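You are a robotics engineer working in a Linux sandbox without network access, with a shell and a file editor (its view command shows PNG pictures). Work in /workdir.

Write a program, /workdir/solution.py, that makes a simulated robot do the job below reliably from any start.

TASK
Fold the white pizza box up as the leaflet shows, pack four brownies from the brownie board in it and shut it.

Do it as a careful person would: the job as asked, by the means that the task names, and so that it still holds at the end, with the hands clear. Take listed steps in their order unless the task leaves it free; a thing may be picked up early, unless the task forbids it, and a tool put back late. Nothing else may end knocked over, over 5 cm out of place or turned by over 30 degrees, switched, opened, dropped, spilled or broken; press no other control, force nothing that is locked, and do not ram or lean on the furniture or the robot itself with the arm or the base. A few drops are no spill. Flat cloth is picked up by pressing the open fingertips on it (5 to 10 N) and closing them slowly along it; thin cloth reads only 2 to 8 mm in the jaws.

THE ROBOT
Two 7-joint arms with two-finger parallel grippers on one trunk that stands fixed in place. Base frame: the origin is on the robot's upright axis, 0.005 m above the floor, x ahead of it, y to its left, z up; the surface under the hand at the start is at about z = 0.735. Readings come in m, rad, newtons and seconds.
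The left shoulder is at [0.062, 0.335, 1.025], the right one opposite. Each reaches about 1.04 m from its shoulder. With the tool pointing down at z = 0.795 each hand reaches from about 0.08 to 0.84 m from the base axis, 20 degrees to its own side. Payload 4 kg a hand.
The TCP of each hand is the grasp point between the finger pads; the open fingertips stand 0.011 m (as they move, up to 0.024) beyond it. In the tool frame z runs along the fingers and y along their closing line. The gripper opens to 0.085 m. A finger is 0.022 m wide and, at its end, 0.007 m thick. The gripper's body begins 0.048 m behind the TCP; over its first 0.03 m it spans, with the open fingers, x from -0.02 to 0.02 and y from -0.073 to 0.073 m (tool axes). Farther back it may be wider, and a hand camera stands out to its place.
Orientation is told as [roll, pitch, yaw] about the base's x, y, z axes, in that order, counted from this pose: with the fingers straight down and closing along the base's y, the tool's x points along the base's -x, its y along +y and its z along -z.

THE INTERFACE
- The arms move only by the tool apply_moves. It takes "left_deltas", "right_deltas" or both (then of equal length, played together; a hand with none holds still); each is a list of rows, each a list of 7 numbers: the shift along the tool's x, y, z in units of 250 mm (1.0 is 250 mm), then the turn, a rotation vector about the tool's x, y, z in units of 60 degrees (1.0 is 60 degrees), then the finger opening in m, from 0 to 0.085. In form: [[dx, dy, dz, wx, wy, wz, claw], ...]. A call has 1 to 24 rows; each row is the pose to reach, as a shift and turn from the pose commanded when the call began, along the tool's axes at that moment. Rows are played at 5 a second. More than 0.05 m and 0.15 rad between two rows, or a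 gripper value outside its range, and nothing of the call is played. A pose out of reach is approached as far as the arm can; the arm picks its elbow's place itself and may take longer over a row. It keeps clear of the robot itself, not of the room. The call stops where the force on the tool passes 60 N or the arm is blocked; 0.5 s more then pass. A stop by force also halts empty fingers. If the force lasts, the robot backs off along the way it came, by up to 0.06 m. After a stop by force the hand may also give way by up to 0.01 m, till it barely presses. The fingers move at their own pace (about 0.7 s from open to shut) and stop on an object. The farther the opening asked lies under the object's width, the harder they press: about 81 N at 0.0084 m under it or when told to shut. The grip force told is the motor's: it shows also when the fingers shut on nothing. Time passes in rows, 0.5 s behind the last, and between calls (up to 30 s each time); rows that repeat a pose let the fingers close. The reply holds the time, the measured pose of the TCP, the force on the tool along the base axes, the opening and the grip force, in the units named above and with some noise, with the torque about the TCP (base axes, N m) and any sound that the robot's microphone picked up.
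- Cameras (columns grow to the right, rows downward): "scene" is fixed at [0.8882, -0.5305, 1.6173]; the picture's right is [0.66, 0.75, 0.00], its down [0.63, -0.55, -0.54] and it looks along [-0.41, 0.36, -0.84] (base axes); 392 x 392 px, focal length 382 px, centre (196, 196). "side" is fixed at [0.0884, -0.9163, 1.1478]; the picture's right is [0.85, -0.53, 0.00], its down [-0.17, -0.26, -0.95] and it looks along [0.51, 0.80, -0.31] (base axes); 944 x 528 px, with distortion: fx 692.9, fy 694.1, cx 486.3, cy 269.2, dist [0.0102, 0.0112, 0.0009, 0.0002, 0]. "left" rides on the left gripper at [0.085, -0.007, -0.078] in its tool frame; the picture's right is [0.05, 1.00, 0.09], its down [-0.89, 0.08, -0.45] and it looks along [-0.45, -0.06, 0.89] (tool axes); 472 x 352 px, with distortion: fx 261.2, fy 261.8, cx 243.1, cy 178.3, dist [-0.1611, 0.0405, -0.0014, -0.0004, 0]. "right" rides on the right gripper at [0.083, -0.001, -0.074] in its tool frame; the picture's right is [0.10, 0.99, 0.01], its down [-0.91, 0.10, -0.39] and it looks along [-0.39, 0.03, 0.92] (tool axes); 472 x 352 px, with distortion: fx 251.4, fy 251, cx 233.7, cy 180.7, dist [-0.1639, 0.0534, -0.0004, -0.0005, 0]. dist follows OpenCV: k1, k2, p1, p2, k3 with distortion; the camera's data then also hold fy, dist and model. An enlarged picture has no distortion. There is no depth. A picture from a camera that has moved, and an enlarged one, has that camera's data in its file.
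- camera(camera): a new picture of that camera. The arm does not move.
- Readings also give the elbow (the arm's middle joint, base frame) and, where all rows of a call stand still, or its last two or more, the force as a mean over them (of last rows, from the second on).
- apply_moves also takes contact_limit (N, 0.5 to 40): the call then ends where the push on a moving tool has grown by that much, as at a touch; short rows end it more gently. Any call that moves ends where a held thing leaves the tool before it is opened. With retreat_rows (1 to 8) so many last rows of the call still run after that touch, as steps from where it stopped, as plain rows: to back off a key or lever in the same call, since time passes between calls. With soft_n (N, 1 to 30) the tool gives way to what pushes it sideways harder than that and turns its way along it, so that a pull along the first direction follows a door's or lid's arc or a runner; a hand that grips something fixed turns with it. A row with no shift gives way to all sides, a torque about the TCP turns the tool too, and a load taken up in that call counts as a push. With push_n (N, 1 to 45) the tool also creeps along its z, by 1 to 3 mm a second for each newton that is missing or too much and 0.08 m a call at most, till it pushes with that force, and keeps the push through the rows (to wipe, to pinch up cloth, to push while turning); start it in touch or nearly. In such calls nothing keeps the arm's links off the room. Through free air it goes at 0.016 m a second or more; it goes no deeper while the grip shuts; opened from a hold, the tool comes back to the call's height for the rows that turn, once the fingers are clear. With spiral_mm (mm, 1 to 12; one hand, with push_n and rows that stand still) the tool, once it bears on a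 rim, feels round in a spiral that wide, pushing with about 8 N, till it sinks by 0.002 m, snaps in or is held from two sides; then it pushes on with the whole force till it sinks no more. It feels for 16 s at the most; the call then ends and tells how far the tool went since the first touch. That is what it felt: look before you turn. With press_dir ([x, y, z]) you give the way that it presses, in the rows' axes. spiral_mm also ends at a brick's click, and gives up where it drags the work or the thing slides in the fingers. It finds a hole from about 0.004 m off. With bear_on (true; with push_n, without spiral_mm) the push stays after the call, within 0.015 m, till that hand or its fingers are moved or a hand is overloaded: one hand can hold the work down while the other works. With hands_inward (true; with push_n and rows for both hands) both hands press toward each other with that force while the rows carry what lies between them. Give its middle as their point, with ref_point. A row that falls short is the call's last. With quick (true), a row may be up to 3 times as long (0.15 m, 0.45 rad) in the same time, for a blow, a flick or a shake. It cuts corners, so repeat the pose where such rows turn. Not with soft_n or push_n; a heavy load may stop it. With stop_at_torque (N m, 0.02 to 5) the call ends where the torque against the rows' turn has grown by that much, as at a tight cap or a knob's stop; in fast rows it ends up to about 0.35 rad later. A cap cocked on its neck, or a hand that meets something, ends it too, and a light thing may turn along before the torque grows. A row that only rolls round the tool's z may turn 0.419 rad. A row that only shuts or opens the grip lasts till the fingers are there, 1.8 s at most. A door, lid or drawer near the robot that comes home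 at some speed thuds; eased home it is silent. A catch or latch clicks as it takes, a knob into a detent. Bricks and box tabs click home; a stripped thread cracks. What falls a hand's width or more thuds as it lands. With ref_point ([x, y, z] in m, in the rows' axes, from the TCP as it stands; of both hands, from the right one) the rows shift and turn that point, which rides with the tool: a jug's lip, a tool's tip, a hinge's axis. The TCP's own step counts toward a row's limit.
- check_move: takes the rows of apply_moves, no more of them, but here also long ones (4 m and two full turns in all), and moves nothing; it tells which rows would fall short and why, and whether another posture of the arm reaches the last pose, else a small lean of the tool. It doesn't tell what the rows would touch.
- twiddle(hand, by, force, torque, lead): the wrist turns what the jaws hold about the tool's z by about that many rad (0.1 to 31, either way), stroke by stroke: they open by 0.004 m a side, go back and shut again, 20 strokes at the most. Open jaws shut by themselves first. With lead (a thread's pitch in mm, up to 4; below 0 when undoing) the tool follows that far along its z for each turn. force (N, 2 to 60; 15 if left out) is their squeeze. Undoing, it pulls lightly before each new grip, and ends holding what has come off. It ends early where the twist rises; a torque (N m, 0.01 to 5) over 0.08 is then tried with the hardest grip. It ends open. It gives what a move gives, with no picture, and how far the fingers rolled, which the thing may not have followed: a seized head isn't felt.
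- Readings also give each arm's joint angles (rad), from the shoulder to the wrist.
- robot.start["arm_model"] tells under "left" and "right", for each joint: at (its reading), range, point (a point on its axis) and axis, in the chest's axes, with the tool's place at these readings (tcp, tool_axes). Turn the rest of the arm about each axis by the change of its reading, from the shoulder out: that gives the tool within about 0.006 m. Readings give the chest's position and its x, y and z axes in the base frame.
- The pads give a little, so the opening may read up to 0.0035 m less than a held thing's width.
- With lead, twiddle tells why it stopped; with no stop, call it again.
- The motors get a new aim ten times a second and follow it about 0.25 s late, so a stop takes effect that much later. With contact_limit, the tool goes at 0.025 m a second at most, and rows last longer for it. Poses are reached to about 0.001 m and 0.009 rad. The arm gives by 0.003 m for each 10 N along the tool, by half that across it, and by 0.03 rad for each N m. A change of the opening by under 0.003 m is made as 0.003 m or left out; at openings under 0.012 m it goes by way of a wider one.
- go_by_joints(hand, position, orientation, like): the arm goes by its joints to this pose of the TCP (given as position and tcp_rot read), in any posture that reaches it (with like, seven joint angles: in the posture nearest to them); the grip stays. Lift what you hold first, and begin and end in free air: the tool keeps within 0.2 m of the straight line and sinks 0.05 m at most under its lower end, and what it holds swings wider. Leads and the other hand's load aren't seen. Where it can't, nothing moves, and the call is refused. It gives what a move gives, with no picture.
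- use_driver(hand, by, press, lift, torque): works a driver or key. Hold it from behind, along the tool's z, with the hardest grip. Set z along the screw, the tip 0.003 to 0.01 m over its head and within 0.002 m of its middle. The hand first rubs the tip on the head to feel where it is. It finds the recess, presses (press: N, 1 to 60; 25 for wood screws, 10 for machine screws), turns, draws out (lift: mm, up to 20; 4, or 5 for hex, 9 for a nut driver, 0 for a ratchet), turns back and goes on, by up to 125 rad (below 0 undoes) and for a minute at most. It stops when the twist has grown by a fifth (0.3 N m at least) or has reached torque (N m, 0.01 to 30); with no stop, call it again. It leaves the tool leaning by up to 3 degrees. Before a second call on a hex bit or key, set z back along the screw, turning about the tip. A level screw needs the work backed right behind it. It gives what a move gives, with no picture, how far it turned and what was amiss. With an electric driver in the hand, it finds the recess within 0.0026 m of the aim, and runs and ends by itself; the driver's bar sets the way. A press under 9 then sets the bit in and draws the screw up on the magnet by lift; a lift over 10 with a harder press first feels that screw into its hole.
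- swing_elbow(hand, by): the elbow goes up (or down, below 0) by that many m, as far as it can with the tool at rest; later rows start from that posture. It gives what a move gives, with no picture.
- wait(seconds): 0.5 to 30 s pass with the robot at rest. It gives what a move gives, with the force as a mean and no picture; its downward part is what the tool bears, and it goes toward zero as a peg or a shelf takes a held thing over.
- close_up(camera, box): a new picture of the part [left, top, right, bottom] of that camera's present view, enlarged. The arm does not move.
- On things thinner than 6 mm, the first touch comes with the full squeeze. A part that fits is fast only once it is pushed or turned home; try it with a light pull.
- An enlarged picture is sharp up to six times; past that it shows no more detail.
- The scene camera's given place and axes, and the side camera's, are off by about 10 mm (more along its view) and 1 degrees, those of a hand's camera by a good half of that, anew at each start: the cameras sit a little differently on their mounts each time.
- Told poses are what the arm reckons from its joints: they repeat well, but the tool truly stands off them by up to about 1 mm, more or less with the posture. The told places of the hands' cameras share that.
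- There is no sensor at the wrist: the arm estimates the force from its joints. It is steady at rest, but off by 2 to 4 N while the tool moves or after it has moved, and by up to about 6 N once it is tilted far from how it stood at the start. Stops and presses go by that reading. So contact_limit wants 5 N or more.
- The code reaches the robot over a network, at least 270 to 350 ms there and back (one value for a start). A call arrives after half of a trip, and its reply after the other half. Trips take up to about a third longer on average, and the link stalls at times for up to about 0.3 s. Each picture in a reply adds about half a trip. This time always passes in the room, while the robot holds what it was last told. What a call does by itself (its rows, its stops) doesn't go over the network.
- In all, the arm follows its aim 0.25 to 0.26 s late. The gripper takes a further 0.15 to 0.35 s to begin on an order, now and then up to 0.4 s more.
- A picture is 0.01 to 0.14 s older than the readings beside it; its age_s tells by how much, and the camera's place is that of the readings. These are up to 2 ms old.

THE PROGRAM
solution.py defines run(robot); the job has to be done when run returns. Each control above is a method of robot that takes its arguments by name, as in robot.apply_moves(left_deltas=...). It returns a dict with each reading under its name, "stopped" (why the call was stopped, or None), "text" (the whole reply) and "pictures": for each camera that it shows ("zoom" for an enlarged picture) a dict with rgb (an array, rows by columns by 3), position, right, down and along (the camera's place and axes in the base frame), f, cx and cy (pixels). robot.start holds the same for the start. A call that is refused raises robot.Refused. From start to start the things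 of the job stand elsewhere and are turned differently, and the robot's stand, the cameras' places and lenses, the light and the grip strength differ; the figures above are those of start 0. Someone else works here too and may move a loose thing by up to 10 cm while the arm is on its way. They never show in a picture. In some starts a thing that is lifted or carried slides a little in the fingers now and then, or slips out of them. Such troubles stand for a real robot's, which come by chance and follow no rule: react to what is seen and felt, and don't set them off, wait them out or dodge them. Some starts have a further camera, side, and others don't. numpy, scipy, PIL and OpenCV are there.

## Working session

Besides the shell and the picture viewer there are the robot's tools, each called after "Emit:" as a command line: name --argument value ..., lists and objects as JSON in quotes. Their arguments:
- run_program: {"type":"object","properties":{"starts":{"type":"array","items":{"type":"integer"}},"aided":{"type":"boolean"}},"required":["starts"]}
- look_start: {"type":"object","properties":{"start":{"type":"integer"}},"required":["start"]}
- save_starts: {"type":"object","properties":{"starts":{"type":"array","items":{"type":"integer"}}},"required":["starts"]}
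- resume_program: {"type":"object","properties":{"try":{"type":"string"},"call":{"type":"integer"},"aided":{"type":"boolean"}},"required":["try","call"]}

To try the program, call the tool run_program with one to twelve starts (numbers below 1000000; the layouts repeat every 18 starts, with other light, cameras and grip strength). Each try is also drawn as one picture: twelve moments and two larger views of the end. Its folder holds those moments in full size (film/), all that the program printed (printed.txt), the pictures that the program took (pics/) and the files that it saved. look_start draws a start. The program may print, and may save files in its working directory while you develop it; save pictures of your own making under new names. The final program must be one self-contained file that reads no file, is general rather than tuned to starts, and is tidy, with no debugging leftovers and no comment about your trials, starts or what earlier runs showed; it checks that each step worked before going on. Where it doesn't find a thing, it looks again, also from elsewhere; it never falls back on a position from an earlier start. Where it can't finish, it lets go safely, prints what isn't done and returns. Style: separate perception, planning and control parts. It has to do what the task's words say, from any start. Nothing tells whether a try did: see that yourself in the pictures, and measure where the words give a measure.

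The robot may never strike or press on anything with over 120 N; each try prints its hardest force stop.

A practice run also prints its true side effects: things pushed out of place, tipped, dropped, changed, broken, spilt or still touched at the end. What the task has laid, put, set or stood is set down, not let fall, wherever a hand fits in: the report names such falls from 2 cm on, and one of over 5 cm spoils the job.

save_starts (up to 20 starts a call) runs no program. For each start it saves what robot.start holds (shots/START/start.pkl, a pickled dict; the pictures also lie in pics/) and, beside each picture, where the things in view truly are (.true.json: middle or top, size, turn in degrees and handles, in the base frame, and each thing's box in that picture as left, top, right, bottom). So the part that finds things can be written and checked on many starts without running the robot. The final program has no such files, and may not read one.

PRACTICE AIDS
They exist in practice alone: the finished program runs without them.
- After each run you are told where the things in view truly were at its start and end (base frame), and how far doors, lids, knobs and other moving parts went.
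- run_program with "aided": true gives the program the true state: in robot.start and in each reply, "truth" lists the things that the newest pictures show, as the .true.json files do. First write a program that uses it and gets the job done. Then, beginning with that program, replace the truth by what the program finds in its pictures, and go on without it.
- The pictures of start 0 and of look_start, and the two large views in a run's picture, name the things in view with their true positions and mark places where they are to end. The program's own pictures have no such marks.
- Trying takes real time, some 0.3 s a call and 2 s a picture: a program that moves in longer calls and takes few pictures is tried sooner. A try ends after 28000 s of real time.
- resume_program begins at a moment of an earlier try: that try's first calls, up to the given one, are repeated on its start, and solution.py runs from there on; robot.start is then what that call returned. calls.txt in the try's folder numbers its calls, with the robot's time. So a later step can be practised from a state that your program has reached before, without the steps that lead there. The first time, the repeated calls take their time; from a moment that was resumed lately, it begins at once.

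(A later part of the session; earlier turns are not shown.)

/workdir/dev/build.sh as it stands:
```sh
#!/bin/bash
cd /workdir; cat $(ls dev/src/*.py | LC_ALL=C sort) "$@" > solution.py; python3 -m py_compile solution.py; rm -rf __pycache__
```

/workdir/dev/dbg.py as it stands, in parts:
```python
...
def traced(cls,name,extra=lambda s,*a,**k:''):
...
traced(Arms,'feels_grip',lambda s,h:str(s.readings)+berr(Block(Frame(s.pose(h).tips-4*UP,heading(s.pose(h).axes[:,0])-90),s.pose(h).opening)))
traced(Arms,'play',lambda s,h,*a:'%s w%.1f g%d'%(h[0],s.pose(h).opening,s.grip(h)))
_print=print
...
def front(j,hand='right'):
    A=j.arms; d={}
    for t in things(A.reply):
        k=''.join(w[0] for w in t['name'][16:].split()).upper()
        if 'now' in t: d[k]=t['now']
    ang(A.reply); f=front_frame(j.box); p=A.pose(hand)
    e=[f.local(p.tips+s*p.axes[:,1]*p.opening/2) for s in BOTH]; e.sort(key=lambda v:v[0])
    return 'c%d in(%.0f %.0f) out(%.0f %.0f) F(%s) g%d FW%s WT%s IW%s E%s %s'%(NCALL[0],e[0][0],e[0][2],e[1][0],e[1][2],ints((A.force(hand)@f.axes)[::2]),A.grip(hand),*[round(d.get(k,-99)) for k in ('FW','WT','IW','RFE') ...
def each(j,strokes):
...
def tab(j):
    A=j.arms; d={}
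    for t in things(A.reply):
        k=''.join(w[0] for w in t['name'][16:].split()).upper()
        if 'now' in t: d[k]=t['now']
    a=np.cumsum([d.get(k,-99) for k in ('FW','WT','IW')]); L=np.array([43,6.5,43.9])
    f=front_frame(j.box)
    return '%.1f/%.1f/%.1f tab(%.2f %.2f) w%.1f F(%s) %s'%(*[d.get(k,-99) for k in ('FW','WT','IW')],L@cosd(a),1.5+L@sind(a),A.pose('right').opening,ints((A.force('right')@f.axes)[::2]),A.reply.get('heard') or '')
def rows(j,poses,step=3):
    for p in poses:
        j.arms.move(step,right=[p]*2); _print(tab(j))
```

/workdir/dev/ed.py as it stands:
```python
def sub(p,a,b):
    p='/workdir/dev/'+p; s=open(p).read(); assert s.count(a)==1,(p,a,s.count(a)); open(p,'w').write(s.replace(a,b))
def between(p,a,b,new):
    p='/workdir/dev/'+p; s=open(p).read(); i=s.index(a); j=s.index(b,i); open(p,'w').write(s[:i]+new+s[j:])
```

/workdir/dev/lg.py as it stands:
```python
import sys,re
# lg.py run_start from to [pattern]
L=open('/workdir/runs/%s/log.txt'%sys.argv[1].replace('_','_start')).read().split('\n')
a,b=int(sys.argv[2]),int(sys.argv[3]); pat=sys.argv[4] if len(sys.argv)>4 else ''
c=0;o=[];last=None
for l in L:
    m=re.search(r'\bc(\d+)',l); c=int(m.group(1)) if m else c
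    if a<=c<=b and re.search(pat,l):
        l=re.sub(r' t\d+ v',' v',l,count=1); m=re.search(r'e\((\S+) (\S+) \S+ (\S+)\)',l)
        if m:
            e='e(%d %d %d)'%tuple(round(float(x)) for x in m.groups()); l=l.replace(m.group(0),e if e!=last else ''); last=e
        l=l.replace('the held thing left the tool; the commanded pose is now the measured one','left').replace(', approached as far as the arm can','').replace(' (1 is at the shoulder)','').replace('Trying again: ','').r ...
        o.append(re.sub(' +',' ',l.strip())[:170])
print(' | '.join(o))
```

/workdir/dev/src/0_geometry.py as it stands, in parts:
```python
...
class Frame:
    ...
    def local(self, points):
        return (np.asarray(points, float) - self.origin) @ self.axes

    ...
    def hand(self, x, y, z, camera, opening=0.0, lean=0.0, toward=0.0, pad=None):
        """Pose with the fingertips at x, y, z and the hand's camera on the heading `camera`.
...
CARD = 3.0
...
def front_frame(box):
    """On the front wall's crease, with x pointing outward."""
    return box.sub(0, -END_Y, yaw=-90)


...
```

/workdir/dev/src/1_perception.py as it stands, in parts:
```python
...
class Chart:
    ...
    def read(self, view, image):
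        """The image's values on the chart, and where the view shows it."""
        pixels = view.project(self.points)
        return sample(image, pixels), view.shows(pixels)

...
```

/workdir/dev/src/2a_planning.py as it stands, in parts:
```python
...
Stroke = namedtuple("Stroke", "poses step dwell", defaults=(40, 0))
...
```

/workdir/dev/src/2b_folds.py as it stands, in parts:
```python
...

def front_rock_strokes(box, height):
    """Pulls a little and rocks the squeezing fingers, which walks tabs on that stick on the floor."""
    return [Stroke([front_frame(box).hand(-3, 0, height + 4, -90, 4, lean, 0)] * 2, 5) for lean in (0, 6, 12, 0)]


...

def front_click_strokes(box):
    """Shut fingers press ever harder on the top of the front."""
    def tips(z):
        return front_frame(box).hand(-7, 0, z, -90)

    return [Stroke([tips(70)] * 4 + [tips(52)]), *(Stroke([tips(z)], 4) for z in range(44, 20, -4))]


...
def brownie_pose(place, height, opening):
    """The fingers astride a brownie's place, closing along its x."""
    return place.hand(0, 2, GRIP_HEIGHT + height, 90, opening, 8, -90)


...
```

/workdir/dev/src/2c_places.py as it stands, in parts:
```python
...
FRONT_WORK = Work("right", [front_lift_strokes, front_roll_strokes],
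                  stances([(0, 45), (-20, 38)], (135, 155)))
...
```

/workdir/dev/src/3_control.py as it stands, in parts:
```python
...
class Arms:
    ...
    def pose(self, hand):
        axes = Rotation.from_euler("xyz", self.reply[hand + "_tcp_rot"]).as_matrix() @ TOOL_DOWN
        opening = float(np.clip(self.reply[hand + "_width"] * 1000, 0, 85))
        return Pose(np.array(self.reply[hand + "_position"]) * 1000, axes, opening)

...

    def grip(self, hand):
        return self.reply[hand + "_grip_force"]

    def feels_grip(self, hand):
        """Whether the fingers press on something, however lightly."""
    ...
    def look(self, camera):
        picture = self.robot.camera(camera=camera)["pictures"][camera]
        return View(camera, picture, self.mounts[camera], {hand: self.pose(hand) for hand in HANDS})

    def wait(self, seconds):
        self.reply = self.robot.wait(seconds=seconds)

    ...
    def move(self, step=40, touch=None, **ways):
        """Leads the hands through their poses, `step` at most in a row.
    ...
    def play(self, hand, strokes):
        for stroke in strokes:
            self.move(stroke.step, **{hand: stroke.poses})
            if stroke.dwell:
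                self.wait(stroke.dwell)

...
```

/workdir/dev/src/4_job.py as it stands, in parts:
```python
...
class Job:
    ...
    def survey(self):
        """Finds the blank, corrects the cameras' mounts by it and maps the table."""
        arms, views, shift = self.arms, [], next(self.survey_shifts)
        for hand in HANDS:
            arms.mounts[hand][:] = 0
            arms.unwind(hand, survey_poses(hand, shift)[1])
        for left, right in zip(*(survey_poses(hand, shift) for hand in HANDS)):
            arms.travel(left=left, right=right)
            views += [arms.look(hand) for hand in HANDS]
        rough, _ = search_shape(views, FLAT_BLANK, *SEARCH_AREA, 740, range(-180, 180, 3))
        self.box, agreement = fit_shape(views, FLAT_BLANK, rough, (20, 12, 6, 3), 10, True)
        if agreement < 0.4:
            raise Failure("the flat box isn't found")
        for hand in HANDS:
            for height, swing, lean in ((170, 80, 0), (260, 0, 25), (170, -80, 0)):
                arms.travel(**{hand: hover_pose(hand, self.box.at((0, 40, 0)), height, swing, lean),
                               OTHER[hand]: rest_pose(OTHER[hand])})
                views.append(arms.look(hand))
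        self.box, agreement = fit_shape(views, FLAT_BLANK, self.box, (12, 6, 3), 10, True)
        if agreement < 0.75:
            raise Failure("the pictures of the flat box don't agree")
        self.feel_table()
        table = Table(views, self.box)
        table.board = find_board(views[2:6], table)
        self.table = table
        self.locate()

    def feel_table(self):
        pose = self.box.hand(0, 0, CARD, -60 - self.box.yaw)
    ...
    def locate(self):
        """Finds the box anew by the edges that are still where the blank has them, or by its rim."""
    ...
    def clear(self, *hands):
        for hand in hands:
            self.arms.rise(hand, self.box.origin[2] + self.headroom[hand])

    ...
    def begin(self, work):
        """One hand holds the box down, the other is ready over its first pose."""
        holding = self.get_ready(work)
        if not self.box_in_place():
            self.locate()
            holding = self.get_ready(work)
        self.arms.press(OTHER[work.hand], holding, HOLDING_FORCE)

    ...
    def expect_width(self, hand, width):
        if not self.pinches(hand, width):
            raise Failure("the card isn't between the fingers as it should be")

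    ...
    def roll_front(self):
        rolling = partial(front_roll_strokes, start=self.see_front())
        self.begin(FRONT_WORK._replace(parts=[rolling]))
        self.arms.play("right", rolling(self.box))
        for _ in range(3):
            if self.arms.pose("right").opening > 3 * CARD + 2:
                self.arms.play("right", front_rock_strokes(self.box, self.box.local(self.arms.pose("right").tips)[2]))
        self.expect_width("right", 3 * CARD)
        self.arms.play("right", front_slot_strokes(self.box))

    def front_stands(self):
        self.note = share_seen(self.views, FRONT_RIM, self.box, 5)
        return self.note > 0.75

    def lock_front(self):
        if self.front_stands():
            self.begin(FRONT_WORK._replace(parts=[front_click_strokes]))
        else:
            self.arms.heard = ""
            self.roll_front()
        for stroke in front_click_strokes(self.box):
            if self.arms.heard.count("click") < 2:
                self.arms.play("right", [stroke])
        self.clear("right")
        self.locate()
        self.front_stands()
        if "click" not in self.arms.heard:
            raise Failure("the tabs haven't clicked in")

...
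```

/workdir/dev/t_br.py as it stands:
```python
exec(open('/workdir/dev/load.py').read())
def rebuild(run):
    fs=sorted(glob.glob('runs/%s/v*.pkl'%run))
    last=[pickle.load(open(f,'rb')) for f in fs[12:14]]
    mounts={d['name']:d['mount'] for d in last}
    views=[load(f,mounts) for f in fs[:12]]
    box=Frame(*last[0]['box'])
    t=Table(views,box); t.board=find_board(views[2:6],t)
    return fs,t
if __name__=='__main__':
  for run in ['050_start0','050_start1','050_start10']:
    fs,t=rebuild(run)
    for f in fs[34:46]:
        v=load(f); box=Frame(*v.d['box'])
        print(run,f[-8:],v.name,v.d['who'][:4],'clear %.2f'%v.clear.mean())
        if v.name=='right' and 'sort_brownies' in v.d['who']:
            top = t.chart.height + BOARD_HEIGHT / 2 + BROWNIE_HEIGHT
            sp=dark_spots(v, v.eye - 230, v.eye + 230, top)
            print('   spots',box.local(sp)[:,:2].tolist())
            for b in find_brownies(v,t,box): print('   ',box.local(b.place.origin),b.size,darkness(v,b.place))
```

Emit:
resume_program --try "081_start6" --call 174 --aided true

```text
start 6: the program ran to its end; ended at 394 s after 15 calls; force stops 0; side effects: treat box is still touched; picture: runs/092_start6/film.png
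truly, at the start (base frame, m): white pizza box middle [0.448, 0.12, 0.751], turned -92.0 degrees; brownie middle [0.544, -0.19, 0.774], turned 114.0 degrees; white pizza box inside top [0.449, 0.12, 0.752], turned -92.0 degrees; brownie middle [0.49, -0.095, 0.774], turned -130.0 degrees; brownie middle [0.573, -0.098, 0.774], turned 163.0 degrees; brownie middle [0.454, -0.197, 0.774], turned -45.0 degrees; white pizza box back wall middle [0.546, 0.117, 0.751], turned to -0.0 degrees (shut 90.0, open 0.0); white pizza box left back ear middle [0.548, 0.225, 0.751], turned to 0.0 degrees (shut 90.0, open 0.0); white pizza box left side middle [0.451, 0.228, 0.751], turned to 0.0 degrees (shut 90.0, open 0.0); white pizza box lid middle [0.639, 0.115, 0.751], turned to 0.0 degrees (shut 90.0, open 0.0); brownie board middle [0.516, -0.144, 0.755], turned 165.0 degrees; white pizza box left lid wing middle [0.645, 0.213, 0.751], turned to 0.0 degrees (shut 90.0, open 0.0); white pizza box right back ear middle [0.542, 0.009, 0.751], turned to 0.0 degrees (shut 90.0, open 0.0); white pizza box right side middle [0.445, 0.012, 0.751], turned to 0.0 degrees (shut 90.0, open 0.0); white pizza box front wall middle [0.349, 0.123, 0.751], turned to -0.0 degrees (shut 90.0, open 0.0); white pizza box right lid wing middle [0.639, 0.016, 0.751], turned to 0.0 degrees (shut 90.0, open 0.0)
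truly, at the end (base frame, m): white pizza box middle [0.511, 0.179, 0.751], turned -95.0 degrees; brownie middle [0.544, -0.19, 0.774], turned 114.0 degrees; white pizza box inside top [0.512, 0.179, 0.752], turned -95.0 degrees; brownie middle [0.49, -0.095, 0.774], turned -130.0 degrees; brownie middle [0.573, -0.098, 0.774], turned 163.0 degrees; brownie middle [0.454, -0.197, 0.774], turned -45.0 degrees; white pizza box wall top middle [0.437, 0.185, 0.795], turned to 80.8 degrees (shut 90.0, open 0.0); white pizza box front wall middle [0.434, 0.186, 0.773], turned to 89.4 degrees (shut 90.0, open 0.0); white pizza box inner wall middle [0.441, 0.185, 0.774], turned to 98.1 degrees (shut 90.0, open 0.0); white pizza box back wall middle [0.608, 0.171, 0.751], turned to 0.0 degrees (shut 90.0, open 0.0); white pizza box left back ear middle [0.588, 0.236, 0.773], turned to 92.6 degrees (shut 90.0, open 0.0); white pizza box left front ear middle [0.442, 0.245, 0.773], turned to 89.5 degrees (shut 90.0, open 0.0); white pizza box right front ear middle [0.432, 0.126, 0.773], turned to 89.5 degrees (shut 90.0, open 0.0); white pizza box right back ear middle [0.577, 0.111, 0.773], turned to 92.5 degrees (shut 90.0, open 0.0); white pizza box left side middle [0.518, 0.266, 0.773], turned to 88.6 degrees (shut 90.0, open 0.0); white pizza box right side middle [0.503, 0.093, 0.773], turned to 88.5 degrees (shut 90.0, open 0.0)
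truly, parts that move: white pizza box back wall turns from 90 (shut) to 0 (open) degrees: -0 at the start, -0.2 to 0.4 on the way, 0 at the end; white pizza box left back ear turns from 90 (shut) to 0 (open) degrees: 0 at the start, -17.4 to 172 on the way, 92.6 at the end; white pizza box left side turns from 90 (shut) to 0 (open) degrees: 0 at the start, 0 to 142.2 on the way, 88.6 at the end; white pizza box lid turns from 90 (shut) to 0 (open) degrees: 0 at the start, 0 to 0.1 on the way, -0 at the end; white pizza box left lid wing turns from 90 (shut) to 0 (open) degrees: 0 at the start, 0 to 0 on the way, 0 at the end; white pizza box right back ear turns from 90 (shut) to 0 (open) degrees: 0 at the start, -13.3 to 172 on the way, 92.5 at the end; white pizza box right side turns from 90 (shut) to 0 (open) degrees: 0 at the start, 0 to 140.7 on the way, 88.5 at the end; white pizza box front wall turns from 90 (shut) to 0 (open) degrees: -0 at the start, -0 to 90.6 on the way, 89.4 at the end
89.9/70.5/109.6 tab(-6.05 2.78) w9.2 F(-1,-4) 
89.6/79.5/100.9 tab(-6.08 1.83) w16.4 F(-7,7) 
89.5/80.6/99.9 tab(-6.03 1.72) w16.4 F(-6,9) click, click
89.5/80.8/99.6 tab(-6.11 1.69) w16.0 F(-3,5) 
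89.4/80.8/98.1 tab(-7.26 1.72) w15.1 F(2,4) 
89.4/80.8/98.1 tab(-7.26 1.72) w26.5 F(1,1) 
89.4/80.8/98.1 tab(-7.26 1.72) w40.3 F(0,0) 
top outward
89.4/80.8/98.1 tab(-7.26 1.72) w40.3 F(-2,0) 
89.4/80.8/98.1 tab(-7.26 1.72) w40.3 F(-3,0) 
89.4/80.8/98.1 tab(-7.26 1.72) w40.7 F(-6,-1) 
89.4/80.8/98.1 tab(-7.26 1.72) w41.2 F(-7,-2) 
89.4/80.8/98.1 tab(-7.26 1.72) w41.6 F(-10,-2) 
89.4/80.8/98.1 tab(-7.26 1.72) w41.6 F(-12,-3) 
89.4/80.8/98.1 tab(-7.26 1.72) w40.3 F(1,1)
```

Emit:
resume_program --try "081_start15" --call 174 --aided true

```text
start 15: the program ran to its end; ended at 399 s after 15 calls; force stops 0; side effects: treat box is still touched; picture: runs/093_start15/film.png
truly, at the start (base frame, m): white pizza box middle [0.482, 0.128, 0.741], turned 10.0 degrees; brownie middle [0.586, -0.201, 0.765], turned 129.0 degrees; white pizza box inside top [0.482, 0.129, 0.742], turned 10.0 degrees; brownie middle [0.455, -0.223, 0.765], turned -31.0 degrees; brownie middle [0.483, -0.138, 0.765], turned -109.0 degrees; brownie middle [0.545, -0.27, 0.765], turned -23.0 degrees; brownie board middle [0.515, -0.214, 0.745], turned -113.0 degrees; white pizza box right side middle [0.589, 0.146, 0.741], turned to 0.0 degrees (shut 90.0, open 0.0); white pizza box back wall middle [0.466, 0.225, 0.741], turned to -0.0 degrees (shut 90.0, open 0.0); white pizza box right back ear middle [0.572, 0.242, 0.741], turned to 0.0 degrees (shut 90.0, open 0.0); white pizza box front wall middle [0.498, 0.031, 0.741], turned to -0.0 degrees (shut 90.0, open 0.0); white pizza box right front ear middle [0.605, 0.047, 0.741], turned to -0.0 degrees (shut 90.0, open 0.0); white pizza box left side middle [0.375, 0.11, 0.741], turned to 0.0 degrees (shut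 90.0, open 0.0); white pizza box wall top middle [0.502, 0.006, 0.741], turned to -0.0 degrees (shut 90.0, open 0.0); white pizza box left back ear middle [0.359, 0.206, 0.741], turned to 0.0 degrees (shut 90.0, open 0.0); white pizza box lid middle [0.45, 0.316, 0.741], turned to 0.0 degrees (shut 90.0, open 0.0)
truly, at the end (base frame, m): white pizza box middle [0.529, 0.149, 0.741], turned -95.0 degrees; brownie middle [0.586, -0.201, 0.765], turned 129.0 degrees; white pizza box inside top [0.531, 0.149, 0.742], turned -95.0 degrees; brownie middle [0.455, -0.223, 0.765], turned -31.0 degrees; brownie middle [0.483, -0.138, 0.765], turned -109.0 degrees; brownie middle [0.545, -0.27, 0.765], turned -23.0 degrees; white pizza box wall top middle [0.456, 0.156, 0.785], turned to 69.8 degrees (shut 90.0, open 0.0); white pizza box inner wall middle [0.46, 0.155, 0.765], turned to 108.1 degrees (shut 90.0, open 0.0); white pizza box front wall middle [0.453, 0.156, 0.763], turned to 89.7 degrees (shut 90.0, open 0.0); white pizza box back wall middle [0.627, 0.141, 0.741], turned to 0.0 degrees (shut 90.0, open 0.0); white pizza box left back ear middle [0.606, 0.206, 0.763], turned to 92.6 degrees (shut 90.0, open 0.0); white pizza box left front ear middle [0.461, 0.215, 0.763], turned to 89.6 degrees (shut 90.0, open 0.0); white pizza box right front ear middle [0.451, 0.096, 0.763], turned to 89.6 degrees (shut 90.0, open 0.0); white pizza box right back ear middle [0.595, 0.08, 0.763], turned to 92.6 degrees (shut 90.0, open 0.0); white pizza box left side middle [0.537, 0.236, 0.763], turned to 88.1 degrees (shut 90.0, open 0.0); white pizza box right side middle [0.522, 0.062, 0.763], turned to 88.1 degrees (shut 90.0, open 0.0)
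truly, parts that move: white pizza box right side turns from 90 (shut) to 0 (open) degrees: 0 at the start, 0 to 140.8 on the way, 88.1 at the end; white pizza box back wall turns from 90 (shut) to 0 (open) degrees: -0 at the start, -0 to 0.4 on the way, 0 at the end; white pizza box right back ear turns from 90 (shut) to 0 (open) degrees: 0 at the start, -13.5 to 172 on the way, 92.6 at the end; white pizza box front wall turns from 90 (shut) to 0 (open) degrees: -0 at the start, -0 to 91.4 on the way, 89.7 at the end; white pizza box right front ear turns from 90 (shut) to 0 (open) degrees: -0 at the start, -13.5 to 141.9 on the way, 89.6 at the end; white pizza box left side turns from 90 (shut) to 0 (open) degrees: 0 at the start, 0 to 141 on the way, 88.1 at the end; white pizza box wall top turns from 90 (shut) to 0 (open) degrees: -0 at the start, -0 to 97.5 on the way, 69.8 at the end; white pizza box left back ear turns from 90 (shut) to 0 (open) degrees: 0 at the start, -13.8 to 172 on the way, 92.6 at the end
90.0/70.4/109.7 tab(-6.05 2.78) w9.2 F(3,-6) 
89.8/69.6/108.7 tab(-7.39 2.91) w15.9 F(-5,6) 
89.8/69.7/108.7 tab(-7.32 2.90) w15.9 F(-5,7) 
89.8/69.6/108.7 tab(-7.39 2.91) w15.6 F(-4,4) 
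89.7/69.6/108.6 tab(-7.46 2.93) w15.2 F(1,2) 
89.7/69.7/108.6 tab(-7.39 2.91) w26.4 F(0,1) 
89.7/69.7/108.4 tab(-7.54 2.92) w40.4 F(1,1) 
top outward
89.7/69.7/108.3 tab(-7.62 2.92) w40.4 F(-2,2) 
89.8/69.7/108.3 tab(-7.62 2.91) w40.4 F(-4,1) 
89.7/69.7/108.3 tab(-7.62 2.92) w40.8 F(-7,0) 
89.7/69.7/108.2 tab(-7.70 2.92) w41.3 F(-8,0) 
89.7/69.7/108.2 tab(-7.70 2.92) w41.3 F(-10,-1) 
89.7/69.7/108.2 tab(-7.70 2.92) w41.6 F(-12,-1) 
89.7/69.8/108.1 tab(-7.70 2.91) w40.4 F(1,2)
```

```bash
cd /workdir && cat > /tmp/c1 <<'E'
box=j.box
A.look('left'); A.wait(0.5)
h=box.local(A.pose('right').tips)[2]
_print(tab(j),h)
def ip(x, z, opening,lean=0): return front_frame(box).hand(x, 0, z, -90, opening,lean,0, pad=180)
def pin(x,z,lean,o=4): return front_frame(box).hand(x, 0, z, -90, o, lean, 0)
rows(j,[pin(-3,h,0),pin(-3,h-1,-4),pin(-3,h-2,-8),pin(-3,h-3,-12),ip(-2,h-3,18,-12),ip(-2,h-8,18,-12),ip(-11,h-5,18,-12)])
E
python3 dev/resume.py 081_6:40:174,081_15:40:174 "$(cat /tmp/c1)"
```

```text
[('081_6:40:174', 371.4), ('081_15:40:174', 375.8)]
```

Emit:
resume_program --try "081_start15" --call 174 --aided true

```text
start 15: the program ran to its end; ended at 388 s after 9 calls; force stops 0; side effects: treat box is still touched; treat box front is still touched; picture: runs/094_start15/film.png
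truly, at the start (base frame, m): white pizza box middle [0.482, 0.128, 0.741], turned 10.0 degrees; brownie middle [0.586, -0.201, 0.765], turned 129.0 degrees; white pizza box inside top [0.482, 0.129, 0.742], turned 10.0 degrees; brownie middle [0.455, -0.223, 0.765], turned -31.0 degrees; brownie middle [0.483, -0.138, 0.765], turned -109.0 degrees; brownie middle [0.545, -0.27, 0.765], turned -23.0 degrees; brownie board middle [0.515, -0.214, 0.745], turned -113.0 degrees; white pizza box right side middle [0.589, 0.146, 0.741], turned to 0.0 degrees (shut 90.0, open 0.0); white pizza box back wall middle [0.466, 0.225, 0.741], turned to -0.0 degrees (shut 90.0, open 0.0); white pizza box right back ear middle [0.572, 0.242, 0.741], turned to 0.0 degrees (shut 90.0, open 0.0); white pizza box front wall middle [0.498, 0.031, 0.741], turned to -0.0 degrees (shut 90.0, open 0.0); white pizza box right front ear middle [0.605, 0.047, 0.741], turned to -0.0 degrees (shut 90.0, open 0.0); white pizza box left side middle [0.375, 0.11, 0.741], turned to 0.0 degrees (shut 90.0, open 0.0); white pizza box wall top middle [0.502, 0.006, 0.741], turned to -0.0 degrees (shut 90.0, open 0.0); white pizza box left back ear middle [0.359, 0.206, 0.741], turned to 0.0 degrees (shut 90.0, open 0.0); white pizza box lid middle [0.45, 0.316, 0.741], turned to 0.0 degrees (shut 90.0, open 0.0)
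truly, at the end (base frame, m): white pizza box middle [0.53, 0.15, 0.741], turned -95.0 degrees; brownie middle [0.586, -0.201, 0.765], turned 129.0 degrees; white pizza box inside top [0.532, 0.15, 0.742], turned -95.0 degrees; brownie middle [0.455, -0.223, 0.765], turned -31.0 degrees; brownie middle [0.483, -0.138, 0.765], turned -109.0 degrees; brownie middle [0.545, -0.27, 0.765], turned -23.0 degrees; white pizza box wall top middle [0.457, 0.157, 0.785], turned to 77.5 degrees (shut 90.0, open 0.0); white pizza box inner wall middle [0.461, 0.157, 0.764], turned to 101.3 degrees (shut 90.0, open 0.0); white pizza box front wall middle [0.454, 0.157, 0.763], turned to 89.5 degrees (shut 90.0, open 0.0); white pizza box back wall middle [0.628, 0.141, 0.741], turned to 0.1 degrees (shut 90.0, open 0.0); white pizza box left back ear middle [0.608, 0.206, 0.763], turned to 92.6 degrees (shut 90.0, open 0.0); white pizza box left front ear middle [0.462, 0.217, 0.763], turned to 89.6 degrees (shut 90.0, open 0.0); white pizza box right back ear middle [0.596, 0.081, 0.763], turned to 92.6 degrees (shut 90.0, open 0.0); white pizza box left side middle [0.538, 0.237, 0.763], turned to 88.5 degrees (shut 90.0, open 0.0); white pizza box right side middle [0.522, 0.063, 0.763], turned to 88.5 degrees (shut 90.0, open 0.0); white pizza box lid middle [0.72, 0.132, 0.741], turned to -0.1 degrees (shut 90.0, open 0.0)
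truly, parts that move: white pizza box right side turns from 90 (shut) to 0 (open) degrees: 0 at the start, 0 to 88.5 on the way, 88.5 at the end; white pizza box back wall turns from 90 (shut) to 0 (open) degrees: -0 at the start, -0 to 1.1 on the way, 0.1 at the end; white pizza box right back ear turns from 90 (shut) to 0 (open) degrees: 0 at the start, 0 to 92.6 on the way, 92.6 at the end; white pizza box front wall turns from 90 (shut) to 0 (open) degrees: -0 at the start, -0 to 90.6 on the way, 89.5 at the end; white pizza box right front ear turns from 90 (shut) to 0 (open) degrees: -0 at the start, -0 to -0 on the way, -0 at the end; white pizza box left side turns from 90 (shut) to 0 (open) degrees: 0 at the start, 0 to 88.5 on the way, 88.5 at the end; white pizza box wall top turns from 90 (shut) to 0 (open) degrees: -0 at the start, -0 to 77.5 on the way, 77.5 at the end; white pizza box left back ear turns from 90 (shut) to 0 (open) degrees: 0 at the start, 0 to 92.6 on the way, 92.6 at the end
90.0/70.4/109.7 tab(-6.05 2.78) w9.2 F(3,-6)  14.48344260956867
90.0/70.4/109.7 tab(-6.05 2.78) w9.2 F(2,-5) 
90.6/70.7/109.4 tab(-6.07 2.68) w10.0 F(5,-2) 
90.6/72.0/108.2 tab(-6.04 2.55) w11.2 F(9,3) 
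90.6/73.7/106.6 tab(-6.02 2.36) w13.2 F(10,5) 
89.7/76.6/103.8 tab(-6.01 2.14) w18.4 F(-6,-1) 
89.7/76.9/103.4 tab(-6.10 2.11) w18.4 F(-6,6) 
89.5/77.5/101.3 tab(-7.26 2.08) w18.4 F(5,2)
```

```bash
cd /workdir && python3 - <<'E'
exec(open('dev/ed.py').read())
between('src/2b_folds.py','def front_rock_strokes','def front_click_strokes','''def front_pinch_strokes(box):
    """Takes the standing front between the fingers again."""
    def astride(z, opening):
        return front_frame(box).hand(-3, 0, z, -90, opening)

    return [Stroke([astride(80, 50), astride(8, 50)], 15), Stroke([astride(8, 6)] * 3)]


def front_rock_strokes(box, height):
    """Pulls a little and rocks the squeezing fingers, which walks tabs on that stick on the floor."""
    return [Stroke([front_frame(box).hand(-3, 0, height + 4, -90, 4, lean, 0)] * 2, 5) for lean in (0, 6, 12, 0)]


def front_slot_strokes(box, height):
    """Leaning in, the squeezing pads shear the tabs into their slots; the inner one draws them on as it lets go."""
    flap = front_frame(box)

    def inner_pad(x, z, opening=18, lean=12):
        return flap.hand(x, 0, z, -90, opening, lean, 180, pad=180)

    return [Stroke([flap.hand(lean / 5 - 3, 0, height - lean / 4, -90, 4, lean, 180) for lean in (4, 8, 12, 12)]),
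            Stroke([inner_pad(-1, height - 3)] * 3 + [inner_pad(-1, height - 9)] * 3 + [inner_pad(-11, height - 6)], 2),
            Stroke([inner_pad(-16, 12, 26, 0)] * 3 + [inner_pad(-16, 76, 26, 0)])]


''')
between('src/4_job.py','''        for _ in range(3):
            if self.arms.pose("right").opening''','    def front_stands','''
    def pinch_front(self):
        self.begin(FRONT_WORK._replace(parts=[front_pinch_strokes]))
        self.arms.play("right", front_pinch_strokes(self.box))

    def seat_tabs(self):
        """From the front held between the fingers, works its tabs into their slots and presses them home."""
        def height():
            return self.box.local(self.arms.pose("right").tips)[2]

        for _ in range(3):
            if self.arms.pose("right").opening > 3 * CARD + 0.9:
                self.arms.play("right", front_rock_strokes(self.box, height()))
        self.expect_width("right", 3 * CARD)
        self.arms.play("right", front_slot_strokes(self.box, height()))
        for stroke in front_click_strokes(self.box):
            if self.arms.heard.count("click") < 2:
                self.arms.play("right", [stroke])

''')
between('src/4_job.py','''            self.begin(FRONT_WORK._replace(parts=[front_click_strokes]))''','''        self.clear("right")
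        self.locate()
        self.front_stands()''','''            self.pinch_front()
        else:
            self.arms.heard = ""
            self.roll_front()
        self.seat_tabs()
''')
sub('src/4_job.py','''        self.locate()
        self.front_stands()
''','''        self.locate()
''')
sub('dbg.py',"traced(Arms,'play',lambda s,h,*a:'%s w%.1f g%d'%(h[0],s.pose(h).opening,s.grip(h)))","traced(Arms,'play',lambda s,h,*a:'%s w%.1f g%d'%(h[0],s.pose(h).opening,s.reply[h+'_grip_force'])+(' z%d '%JOB[0].box.local(s.pose(h).tips)[2]+tab(JOB[0]) if sys._getframe(2).f_code.co_name in('seat_tabs','roll_front','pinch_front') else ''))")
sub('src/3_control.py','''    def grip(self, hand):
        return self.reply[hand + "_grip_force"]

''','')
sub('dbg.py','A.grip(hand)',"A.reply[hand+'_grip_force']")
E
python3 dev/resume.py 081_6:42:188,081_15:42:188 "j.locate(); j.lock_front()"
```

```text
[('081_6:42:188', 396.2), ('081_15:42:188', 401.5)]
```

Emit:
resume_program --try "081_start15" --call 188 --aided true

```text
start 15: the program ran to its end; ended at 443 s after 22 calls; force stops 0; side effects: none; picture: runs/095_start15/film.png
truly, at the start (base frame, m): white pizza box middle [0.482, 0.128, 0.741], turned 10.0 degrees; brownie middle [0.586, -0.201, 0.765], turned 129.0 degrees; white pizza box inside top [0.482, 0.129, 0.742], turned 10.0 degrees; brownie middle [0.455, -0.223, 0.765], turned -31.0 degrees; brownie middle [0.483, -0.138, 0.765], turned -109.0 degrees; brownie middle [0.545, -0.27, 0.765], turned -23.0 degrees; brownie board middle [0.515, -0.214, 0.745], turned -113.0 degrees; white pizza box right side middle [0.589, 0.146, 0.741], turned to 0.0 degrees (shut 90.0, open 0.0); white pizza box back wall middle [0.466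, 0.225, 0.741], turned to -0.0 degrees (shut 90.0, open 0.0); white pizza box right back ear middle [0.572, 0.242, 0.741], turned to 0.0 degrees (shut 90.0, open 0.0); white pizza box front wall middle [0.498, 0.031, 0.741], turned to -0.0 degrees (shut 90.0, open 0.0); white pizza box right front ear middle [0.605, 0.047, 0.741], turned to -0.0 degrees (shut 90.0, open 0.0); white pizza box left side middle [0.375, 0.11, 0.741], turned to 0.0 degrees (shut 90.0, open 0.0); white pizza box wall top middle [0.502, 0.006, 0.741], turned to -0.0 degrees (shut 90.0, open 0.0); white pizza box left back ear middle [0.359, 0.206, 0.741], turned to 0.0 degrees (shut 90.0, open 0.0); white pizza box lid middle [0.45, 0.316, 0.741], turned to 0.0 degrees (shut 90.0, open 0.0)
truly, at the end (base frame, m): white pizza box middle [0.53, 0.15, 0.741], turned -95.0 degrees; brownie middle [0.586, -0.201, 0.765], turned 129.0 degrees; white pizza box inside top [0.531, 0.15, 0.742], turned -95.0 degrees; brownie middle [0.455, -0.223, 0.765], turned -31.0 degrees; brownie middle [0.483, -0.138, 0.765], turned -109.0 degrees; brownie middle [0.545, -0.27, 0.765], turned -23.0 degrees; white pizza box left back ear middle [0.607, 0.206, 0.763], turned to 92.6 degrees (shut 90.0, open 0.0); white pizza box right back ear middle [0.596, 0.081, 0.763], turned to 92.6 degrees (shut 90.0, open 0.0); white pizza box left side middle [0.537, 0.237, 0.763], turned to 88.6 degrees (shut 90.0, open 0.0); white pizza box right side middle [0.522, 0.063, 0.763], turned to 88.6 degrees (shut 90.0, open 0.0); white pizza box right lid wing middle [0.714, 0.034, 0.741], turned to 0.3 degrees (shut 90.0, open 0.0); white pizza box wall top middle [0.456, 0.157, 0.785], turned to 80.9 degrees (shut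 90.0, open 0.0); white pizza box back wall middle [0.627, 0.141, 0.741], turned to 0.1 degrees (shut 90.0, open 0.0); white pizza box right front ear middle [0.451, 0.097, 0.763], turned to 89.5 degrees (shut 90.0, open 0.0); white pizza box left lid wing middle [0.732, 0.23, 0.741], turned to 0.0 degrees (shut 90.0, open 0.0); white pizza box inner wall middle [0.46, 0.156, 0.764], turned to 98.1 degrees (shut 90.0, open 0.0)
truly, parts that move: white pizza box right side turns from 90 (shut) to 0 (open) degrees: 0 at the start, 0 to 88.6 on the way, 88.6 at the end; white pizza box back wall turns from 90 (shut) to 0 (open) degrees: -0 at the start, -0 to 0.5 on the way, 0.1 at the end; white pizza box right back ear turns from 90 (shut) to 0 (open) degrees: 0 at the start, 0 to 92.6 on the way, 92.6 at the end; white pizza box front wall turns from 90 (shut) to 0 (open) degrees: -0 at the start, -0 to 90.6 on the way, 89.4 at the end; white pizza box right front ear turns from 90 (shut) to 0 (open) degrees: -0 at the start, -0 to 89.6 on the way, 89.5 at the end; white pizza box left side turns from 90 (shut) to 0 (open) degrees: 0 at the start, 0 to 88.6 on the way, 88.6 at the end; white pizza box wall top turns from 90 (shut) to 0 (open) degrees: -0 at the start, -0 to 80.9 on the way, 80.9 at the end; white pizza box left back ear turns from 90 (shut) to 0 (open) degrees: 0 at the start, 0 to 92.6 on the way, 92.6 at the end
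```

```bash
cd /workdir && cat runs/095_start15/log.txt | cut -c1-160; python3 dev/lg.py 081_16 280 495 'take|feels|PRINT|!|close_in' | cut -c1-3500
```

```text
081_15:42:188
c3 t402 v2 locate 1.00 e(1.2 -0.2 0.2 -0.0) LBE=92 LFE=89 LS=88 RBE=92 RFE=89 RS=88 WT=69
c3 t402 v2 front_stands 1.0 e(1.2 -0.2 0.2 -0.0) 
c9 t413 v4 begin 1,1,32 gl1.00 e(1.2 -0.2 0.2 -0.0) FW=89 IW=107
c11 t417 v4 play r w9.2 g19 z7 89.9/70.9/109.3 tab(-5.99 2.74) w9.2 F(2,2)  e(1.2 -0.2 0.2 -0.0) 
c14 t427 v4 play r w26.4 g0 z76 89.4/79.3/99.6 tab(-7.23 1.89) w26.4 F(0,1)  e(0.1 0.8 0.2 -0.0) IW=99 WT=79
c15 t429 v4 play r w0.0 g28 z52 89.4/79.3/99.6 tab(-7.23 1.89) w0.0 F(0,3)  e(0.1 0.8 0.2 -0.0) 
c16 t431 v4 play r w0.0 g29 z46 89.4/80.0/98.9 tab(-7.24 1.81) w0.0 F(-1,6)  e(0.1 0.8 0.2 -0.0) 
  ! c17 click, click
c17 t432 v4 play r w0.0 g28 z46 89.6/80.8/98.1 tab(-7.26 1.70) w0.0 F(0,12) click, click e(0.1 0.8 0.2 -0.0) 
c22 t442 v6 locate 1.00 e(0.8 0.8 0.2 0.3) 
END FW=89 IW=99 LBE=92 LFE=89 LS=88 RBE=92 RFE=89 RS=88 WT=79
c285 v65 close_in (0,0,13 y0 s42.4/45 t0)(0,-1,13 y-1 s41.9/45 t0) e(0 0 0) | c295 v65 feels_grip [1.4,1.1,1.4,1.5,1.4](1,-3,14 y0 s42.8/45 t0) | c295 v65 take sq2.1 (0,-1,13 y0 s44.9/45 t0) | c301 v65 feels_grip [0.8,1.1,1.0,1.0,0.8](0,-3,14 y0 s42.8/45 t0) | c307 v65 feels_grip [0.9,1.0,0.8,1.2,1.1](0,-3,14 y0 s42.8/45 t0) | c321 v70 close_in (0,0,13 y0 s42.4/45 t0)(0,0,13 y0 s41.9/45 t0) | c331 v70 feels_grip [1.5,1.1,0.9,1.0,1.5](1,-3,14 y0 s42.8/45 t0) | c331 v70 take sq2.1 (0,-1,13 y0 s44.9/45 t0) | c337 v70 feels_grip [1.1,0.7,1.2,1.2,0.9](0,-3,14 y0 s42.8/45 t0) | c344 v70 feels_grip [1.0,1.0,1.0,0.6,1.0](0,-3,14 y0 s42.8/45 t0) | c358 v75 close_in (3,0,13 y-1 s42.8/45 t0)(1,0,13 y-2 s41.9/45 t0) | c368 v75 feels_grip [1.1,1.4,1.5,1.5,1.0](0,-2,14 y0 s42.8/45 t0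) | c368 v75 take sq2.1 (-1,0,13 y0 s44.9/45 t0) | c374 v75 feels_grip [0.6,0.9,1.3,0.9,0.9](1,-3,13 y0 s42.8/45 t0) | c381 v75 feels_grip [1.1,1.2,1.3,0.9,1.0](0,-3,14 y0 s42.8/45 t0) | c395 v80 close_in (0,1,13 y0 s41.9/45 t0)(0,-1,13 y0 s41.5/45 t0) | c405 v80 feels_grip [1.1,1.5,0.7,1.4,1.2](0,-3,14 y0 s42.8/45 t0) | c405 v80 take sq2.1 (-1,-1,13 y0 s44.9/45 t0) | c411 v80 feels_grip [1.2,1.5,0.9,1.1,0.6](-1,-3,14 y0 s42.8/45 t0) | ! c412 stopped in row 8 (right hand): left | c418 v80 feels_grip [0.2,0.1,0.1,0.1,0.0](0,57,-30 y0 s42.3/45 t0) | PRINT c418 the brownie isn't in the fingers. | c431 v85 close_in (0,3,20 y-6 s50.1/45 t12)(0,4,20 y3 s44.2/45 t12) | c441 v85 feels_grip [8.9,8.9,8.5,9.1,8.8](-1,2,12 y3 s44.9/45 t12) | c441 v85 take sq-0.0 (7,4,21 y3 s44.9/45 t12) | ! c442 stopped in row 5 (right hand): left | c448 v85 feels_grip [0.0,0.0,0.0,0.1,0.0](-2,5,-27 y-2 s42.3/45 t16) | PRINT c448 the brownie isn't in the fingers. | c461 v90 close_in (1,-1,20 y2 s42.4/45 t16)(-3,0,20 y2 s48.7/45 t16) e(1 0 0) | c471 v90 feels_grip [8.5,8.6,8.8,8.6,8.8](0,-2,13 y0 s45.2/45 t13) | c471 v90 take sq-0.3 (8,0,21 y0 s44.9/45 t13) | c477 v90 feels_grip [3.4,3.0,3.3,3.5,3.1](0,-3,12 y1 s44.0/45 t12) | c483 v90 feels_grip [3.6,3.2,3.4,3.3,2.9](0,-3,13 y0 s44.0/45 t12) e(0 0 0) | ! c485 stopped in row 3 (right hand): left
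```

```bash
cd /workdir && for r in 082 083 084; do echo == $r; cat runs/${r}_start*/printed.txt | cut -c1-700; done; ls runs/081_start16 | grep -v "^v"; python3 dev/lg.py 081_17 280 420 'take|feels|PRINT|!' | cut -c1-2200
```

```text
== 082
q3 2.4 F1.1 [-18 -18 t0 s48] q4 3.6 F0.7 [-18 -18 t0 s48] q5 4.4 F1.2 [-18 -18 t0 s48] q6 5.7 F0.7 [-14 -18 t0 s48] q7 6.4 F0.9 [-11 -18 t0 s48] q8 8.0 F1.4 [-1 -6 t13 s48]
q3 2.8 F1.0 [-8 -18 t0 s48] q4 3.6 F1.0 [-4 -18 t0 s48] q5 4.4 F1.1 [-4 -18 t0 s48] q6 5.2 F1.5 [-2 -18 t0 s48] q7 6.4 F1.1 [0 0 t0 s48] q8 7.2 F1.1 [-8 -18 t0 s48]
-0.1 3 sq29.6 68.4 1020.5 ['fingers rolled: 0.0', 'strokes: 0', 'stopped: the grip shut on nothing']
{'name': 'brownie', 'centre': [0.503, -0.205, 0.761], 'size': [0.048, 0.048, 0.026], 'yaw': -26.0, 'tilt': 0, 'foot_top_z': [0.747, 0.774]}
-0.3 2 sq22.4 0.1 1028.6 ['fingers rolled: -0.297', 'strokes: 1']
{'name': 'brownie', 'centre': [0.504, -0.206, 0.761], 'size': [0.048, 0.048, 0.026], 'yaw': -9.0, 'tilt': 0, 'foot_top_z': [0.747, 0.774]}
-4 3 sq23.6 51.7 1039.5 ['fingers rolled: 0.0', 'strokes: 0', 'stopped: the grip shut on nothing']
{'name': 'brownie', 'centre': [0.538, -0.075, 0.761], 'size': [0.048, 0.048, 0.026], 'yaw': -102.0, 'tilt': 0, 'foot_top_z': [0.747, 0.774]}
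== 083
q5 4.4/1.6 4.4/0.8 4.4/1.4 4.4/0.8 4.4/0.6 4.8/1.0 4.4/1.0 4.4/1.8 [-18 t0 0.8] [-18 t0 0.3] [-18 t0 0.7] [-18 t0 0.6] [-18 t0 1.7] [ 2.7  0.2 -0.9] moved [-18 t0]
q7 8.0/1.0 8.4/1.5 8.4/1.2 8.4/1.7 8.4/1.7 8.4/1.4 8.4/1.7 8.4/1.1 [-1 t0 1.4] [-1 t0 1.6] [-1 t0 1.4] [-1 t0 1.5] [-1 t0 1.6] [-1.3 -0.8 -0.5] moved [-1 t0]
q9 9.2/1.9 8.8/2.1 8.8/2.0 8.8/2.0 8.8/1.8 8.8/1.7 8.8/1.7 8.8/2.5 [0 t0 2.2] [0 t0 2.0] [0 t0 1.8] [0 t0 1.8] [0 t0 2.4] [-0.2  1.3  0.3] moved [-1 t0]
q11 10.4/4.0 10.4/3.0 10.4/3.2 10.4/3.7 10.4/2.9 10.4/3.4 10.4/3.2 10.4/3.0 [-1 t0 2.7] [-1 t0 2.8] [-1 t0 2.6] [-1 t0 3.8] [-1 t0 3.3] [-0.9  2.4 -1.8] moved [-1 t0]
== 084
diag q-2.2:-2.5/0.0 q1.0:0.2/0.4 q4.2:4.3/0.5 q7.4:7.5/0.5 [-4 -18 t0 y-42] q10.6:9.9/1.2 [0 -14 t1 y-38] q13.8:13.4/2.2 q17.0:18.3/5.3 q7.4:7.5/0.6 q4.2:4.3/0.5
diag q8.0:8.3/1.0 [-1 -1 t0 y-44] q-8.0:-8.9/0.0 q8.0:7.9/1.1 [0 -1 t0 y-44]
face q-2.0:-1.6/0.0 q1.2:1.3/0.8 q3.3:4.0/1.7 [-13 -13 t1 y0] q6.0:6.7/1.0 [0 0 t0 y0] q8.7:8.4/1.8 [0 0 t0 y0]
face q-2.0:-2.4/0.1 q1.2:0.4/0.9 q2.4:2.4/1.7 [-14 -14 t1 y0] q4.0:4.0/0.9! [-9 -9 t1 y0] q6.0:5.7/1.3! [-2 -18 t0 y0]
calls.txt
film
film.png
log.txt
pics
printed.txt
solution.py
! c291 stopped in row 1 (right hand): left | c297 v65 feels_grip [0.4,0.7,0.4,1.0,0.2](0,-1,15 y0 s47.7/48 t0) e(0 0 0) | c297 v65 take sq1.3 (0,1,15 y0 s49.0/48 t0) | c303 v65 feels_grip [0.8,1.5,0.6,0.8,0.9](0,0,10 y0 s47.7/48 t0) | c310 v65 feels_grip [0.1,0.0,0.0,0.1,0.0](10,-26,-23 y-8 s46.8/48 t90) e(-36 125 2) | PRINT c310 the brownie isn't in the fingers. | ! c331 stopped in row 1 (right hand): left | c337 v72 feels_grip [0.4,1.0,0.5,0.9,0.9](1,-1,15 y0 s47.3/48 t0) e(-1 0 0) | c337 v72 take sq1.7 (0,1,15 y0 s49.0/48 t0) | c343 v72 feels_grip [0.6,1.1,0.6,0.8,0.9](0,-1,-1 y0 s46.8/48 t1) | ! c345 right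 hand out of reach: row 11 (row 11: joint 4 at its end; short by 0.005 m and 0.0 rad) | ! c346 right hand out of reach: row 1 (row 1: joint 4 at its end; short by 0.018 m and 0.017 rad) | PRINT c346 the right hand can't reach its place. | ! c349 right hand out of reach: row 4 (row 4: joint 4 at its end; short by 0.013 m and 0.0 rad) | c370 v77 feels_grip [1.0,0.6,0.6,1.1,0.9](0,-1,16 y0 s45.6/48 t0) e(0 0 0) | c370 v77 take sq3.4 (1,1,15 y0 s49.0/48 t0) | c376 v77 feels_grip [0.3,1.0,1.3,0.2,0.2](0,-1,1 y0 s45.6/48 t0) | ! c377 stopped in row 19 (right hand): left | ! c378 right hand out of reach: row 22 (row 22: joint 4 at its end; short by 0.008 m and 0.0 rad) | ! c379 right hand out of reach: row 1 (row 1: joint 4 at its end; short by 0.021 m and 0.017 rad) | PRINT c379 the right hand can't reach its place. | ! c381 right hand out of reach: row 4 (row 4: joint 4 at its end; short by 0.025 m and 0.0 rad) | PRINT c381 Stopped: the right hand can't reach its place. Not done: packing the brownies,shutting the box.
```

```bash
cd /workdir && (cat /tmp/head; cat <<'E'
goto(B[0],0)
P=lambda q,z=0:brownie_pose(S.place,z,S.size-q)
sq=lambda:S.size-A.pose('right').opening
Q=np.arange(2,9.5,0.27)
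o=[]
for q in Q:
    A.move(right=[P(-8)]*4); c=NCALL[0]; A.move(right=[P(q)]); a=sq(); A.move(right=[P(q)]*9)
    o.append('%.1f:%.1f,%.1f%s'%(q,q-a,q-sq(),'!'*(NCALL[0]-c-2)))
_print('plain',' '.join(o)); o=[]
A.move(right=[P(-8)]*4); A.move(right=[P(-8,50)])
for q in Q:
    A.move(right=[P(-8,50)]*4); c=NCALL[0]; A.move(right=[P(q,50)]); a=sq(); A.move(right=[P(q,50)]*5)
    o.append('%.1f:%.1f,%.1f%s'%(q,q-a,q-sq(),'!'*(NCALL[0]-c-2)))
_print('free',' '.join(o)); o=[]
E
) > /tmp/c1; python3 dev/resume.py 081_2:62:283 "$(cat /tmp/c1)"
```

```text
[('081_2:62:283', 634.4)]
```

Emit:
resume_program --try "081_start2" --call 283 --aided true

```text
start 2: the program ran to its end; ended at 953 s after 179 calls; force stops 0; side effects: none; picture: runs/096_start2/film.png
truly, at the start (base frame, m): white pizza box middle [0.477, 0.198, 0.736], turned -92.0 degrees; brownie middle [0.445, -0.04, 0.761], turned -142.0 degrees; white pizza box inside top [0.479, 0.198, 0.737], turned -92.0 degrees; brownie middle [0.418, -0.147, 0.761], turned 60.0 degrees; brownie middle [0.503, -0.207, 0.761], turned -26.0 degrees; brownie middle [0.539, -0.077, 0.761], turned -102.0 degrees; brownie board middle [0.472, -0.126, 0.741], turned 67.0 degrees; white pizza box back wall middle [0.575, 0.194, 0.736], turned to -0.0 degrees (shut 90.0, open 0.0); white pizza box right side middle [0.473, 0.09, 0.736], turned to 0.0 degrees (shut 90.0, open 0.0); white pizza box right back ear middle [0.57, 0.086, 0.736], turned to 0.0 degrees (shut 90.0, open 0.0); box leaflet middle [0.759, -0.16, 0.867], turned -87.0 degrees; white pizza box front wall middle [0.379, 0.202, 0.736], turned to -0.0 degrees (shut 90.0, open 0.0); white pizza box left side middle [0.481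, 0.306, 0.736], turned to 0.0 degrees (shut 90.0, open 0.0); white pizza box left back ear middle [0.579, 0.302, 0.736], turned to 0.0 degrees (shut 90.0, open 0.0); white pizza box lid middle [0.668, 0.191, 0.736], turned to 0.0 degrees (shut 90.0, open 0.0); white pizza box right front ear middle [0.372, 0.094, 0.736], turned to -0.0 degrees (shut 90.0, open 0.0)
truly, at the end (base frame, m): white pizza box middle [0.459, 0.189, 0.736], turned -30.0 degrees; brownie middle [0.444, -0.04, 0.761], turned -142.0 degrees; white pizza box inside top [0.46, 0.19, 0.737], turned -30.0 degrees; brownie middle [0.418, -0.147, 0.761], turned 60.0 degrees; brownie middle [0.503, -0.207, 0.761], turned -26.0 degrees; brownie middle [0.539, -0.077, 0.761], turned -102.0 degrees; brownie board middle [0.472, -0.126, 0.741], turned 67.0 degrees; white pizza box right front ear middle [0.473, 0.095, 0.758], turned to 89.5 degrees (shut 90.0, open 0.0); white pizza box lid flap middle [0.534, 0.316, 0.909], turned to 49.7 degrees (shut 90.0, open 0.0); white pizza box wall top middle [0.422, 0.125, 0.78], turned to 81.2 degrees (shut 90.0, open 0.0); white pizza box front wall middle [0.42, 0.123, 0.758], turned to 89.4 degrees (shut 90.0, open 0.0); white pizza box inner wall middle [0.424, 0.129, 0.759], turned to 97.8 degrees (shut 90.0, open 0.0); white pizza box left lid wing middle [0.45, 0.334, 0.834], turned to 92.0 degrees (shut 90.0, open 0.0); white pizza box right side middle [0.534, 0.145, 0.758], turned to 89.5 degrees (shut 90.0, open 0.0); white pizza box left front ear middle [0.371, 0.156, 0.758], turned to 89.5 degrees (shut 90.0, open 0.0); white pizza box lid middle [0.527, 0.305, 0.827], turned to 41.1 degrees (shut 90.0, open 0.0)
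truly, parts that move: white pizza box back wall turns from 90 (shut) to 0 (open) degrees: -0 at the start, -0.2 to 82.7 on the way, 31.4 at the end; white pizza box right side turns from 90 (shut) to 0 (open) degrees: 0 at the start, 0 to 140.6 on the way, 89.5 at the end; white pizza box right back ear turns from 90 (shut) to 0 (open) degrees: 0 at the start, -13.1 to 172 on the way, 92.9 at the end; white pizza box front wall turns from 90 (shut) to 0 (open) degrees: -0 at the start, -0 to 90.6 on the way, 89.4 at the end; white pizza box left side turns from 90 (shut) to 0 (open) degrees: 0 at the start, 0 to 142.3 on the way, 89.7 at the end; white pizza box left back ear turns from 90 (shut) to 0 (open) degrees: 0 at the start, -17.6 to 172 on the way, 92.5 at the end; white pizza box lid turns from 90 (shut) to 0 (open) degrees: 0 at the start, 0 to 82.6 on the way, 41.1 at the end; white pizza box right front ear turns from 90 (shut) to 0 (open) degrees: -0 at the start, -13.1 to 145 on the way, 89.5 at the end
plain 2.0:0.4,0.4 2.3:-2.1,-2.1 2.5:0.1,0.1 2.8:0.4,0.4 3.1:-0.1,-0.1 3.4:0.5,0.5 3.6:0.0,0.0 3.9:0.3,0.3 4.2:0.6,1.0 4.4:0.0,0.0 4.7:0.3,0.7 5.0:-0.2,-0.2 5.2:0.4,0.0 5.5:0.7,0.7 5.8:-0.2,0.1! 6.1:0.3,0.3 6.3:-0.1,-0.1 6.6:0.2,0.2! 6.9:0.5,0.5 7.1:-0.1,-0.1! 7.4:0.2,0.7 7.7:-0.3,0.1 7.9:0.3,0.3 8.2:-2.2,-1.8 8.5:0.5,0.5! 8.8:-0.1,-0.1 9.0:0.6,0.6! 9.3:0.1,0.1
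free 2.0:-0.4,-0.4 2.3:-0.1,-0.1 2.5:0.1,0.1 2.8:0.4,0.4 3.1:-0.1,-0.1 3.4:0.1,0.1 3.6:0.0,0.0 3.9:0.3,0.3 4.2:-0.2,-0.2 4.4:0.0,0.0 4.7:0.3,0.3 5.0:0.6,0.6 5.2:-0.5,0.0 5.5:-0.2,-0.2 5.8:0.6,0.6 6.1:-0.3,-0.3 6.3:-0.1,-0.1 6.6:0.2,0.2 6.9:0.5,0.5 7.1:-0.1,-0.5 7.4:0.2,0.2 7.7:0.5,0.5 7.9:-0.5,-0.5 8.2:-0.2,-0.2 8.5:0.5,0.1 8.8:0.4,0.4 9.0:-0.2,-0.2 9.3:0.1,0.1
```

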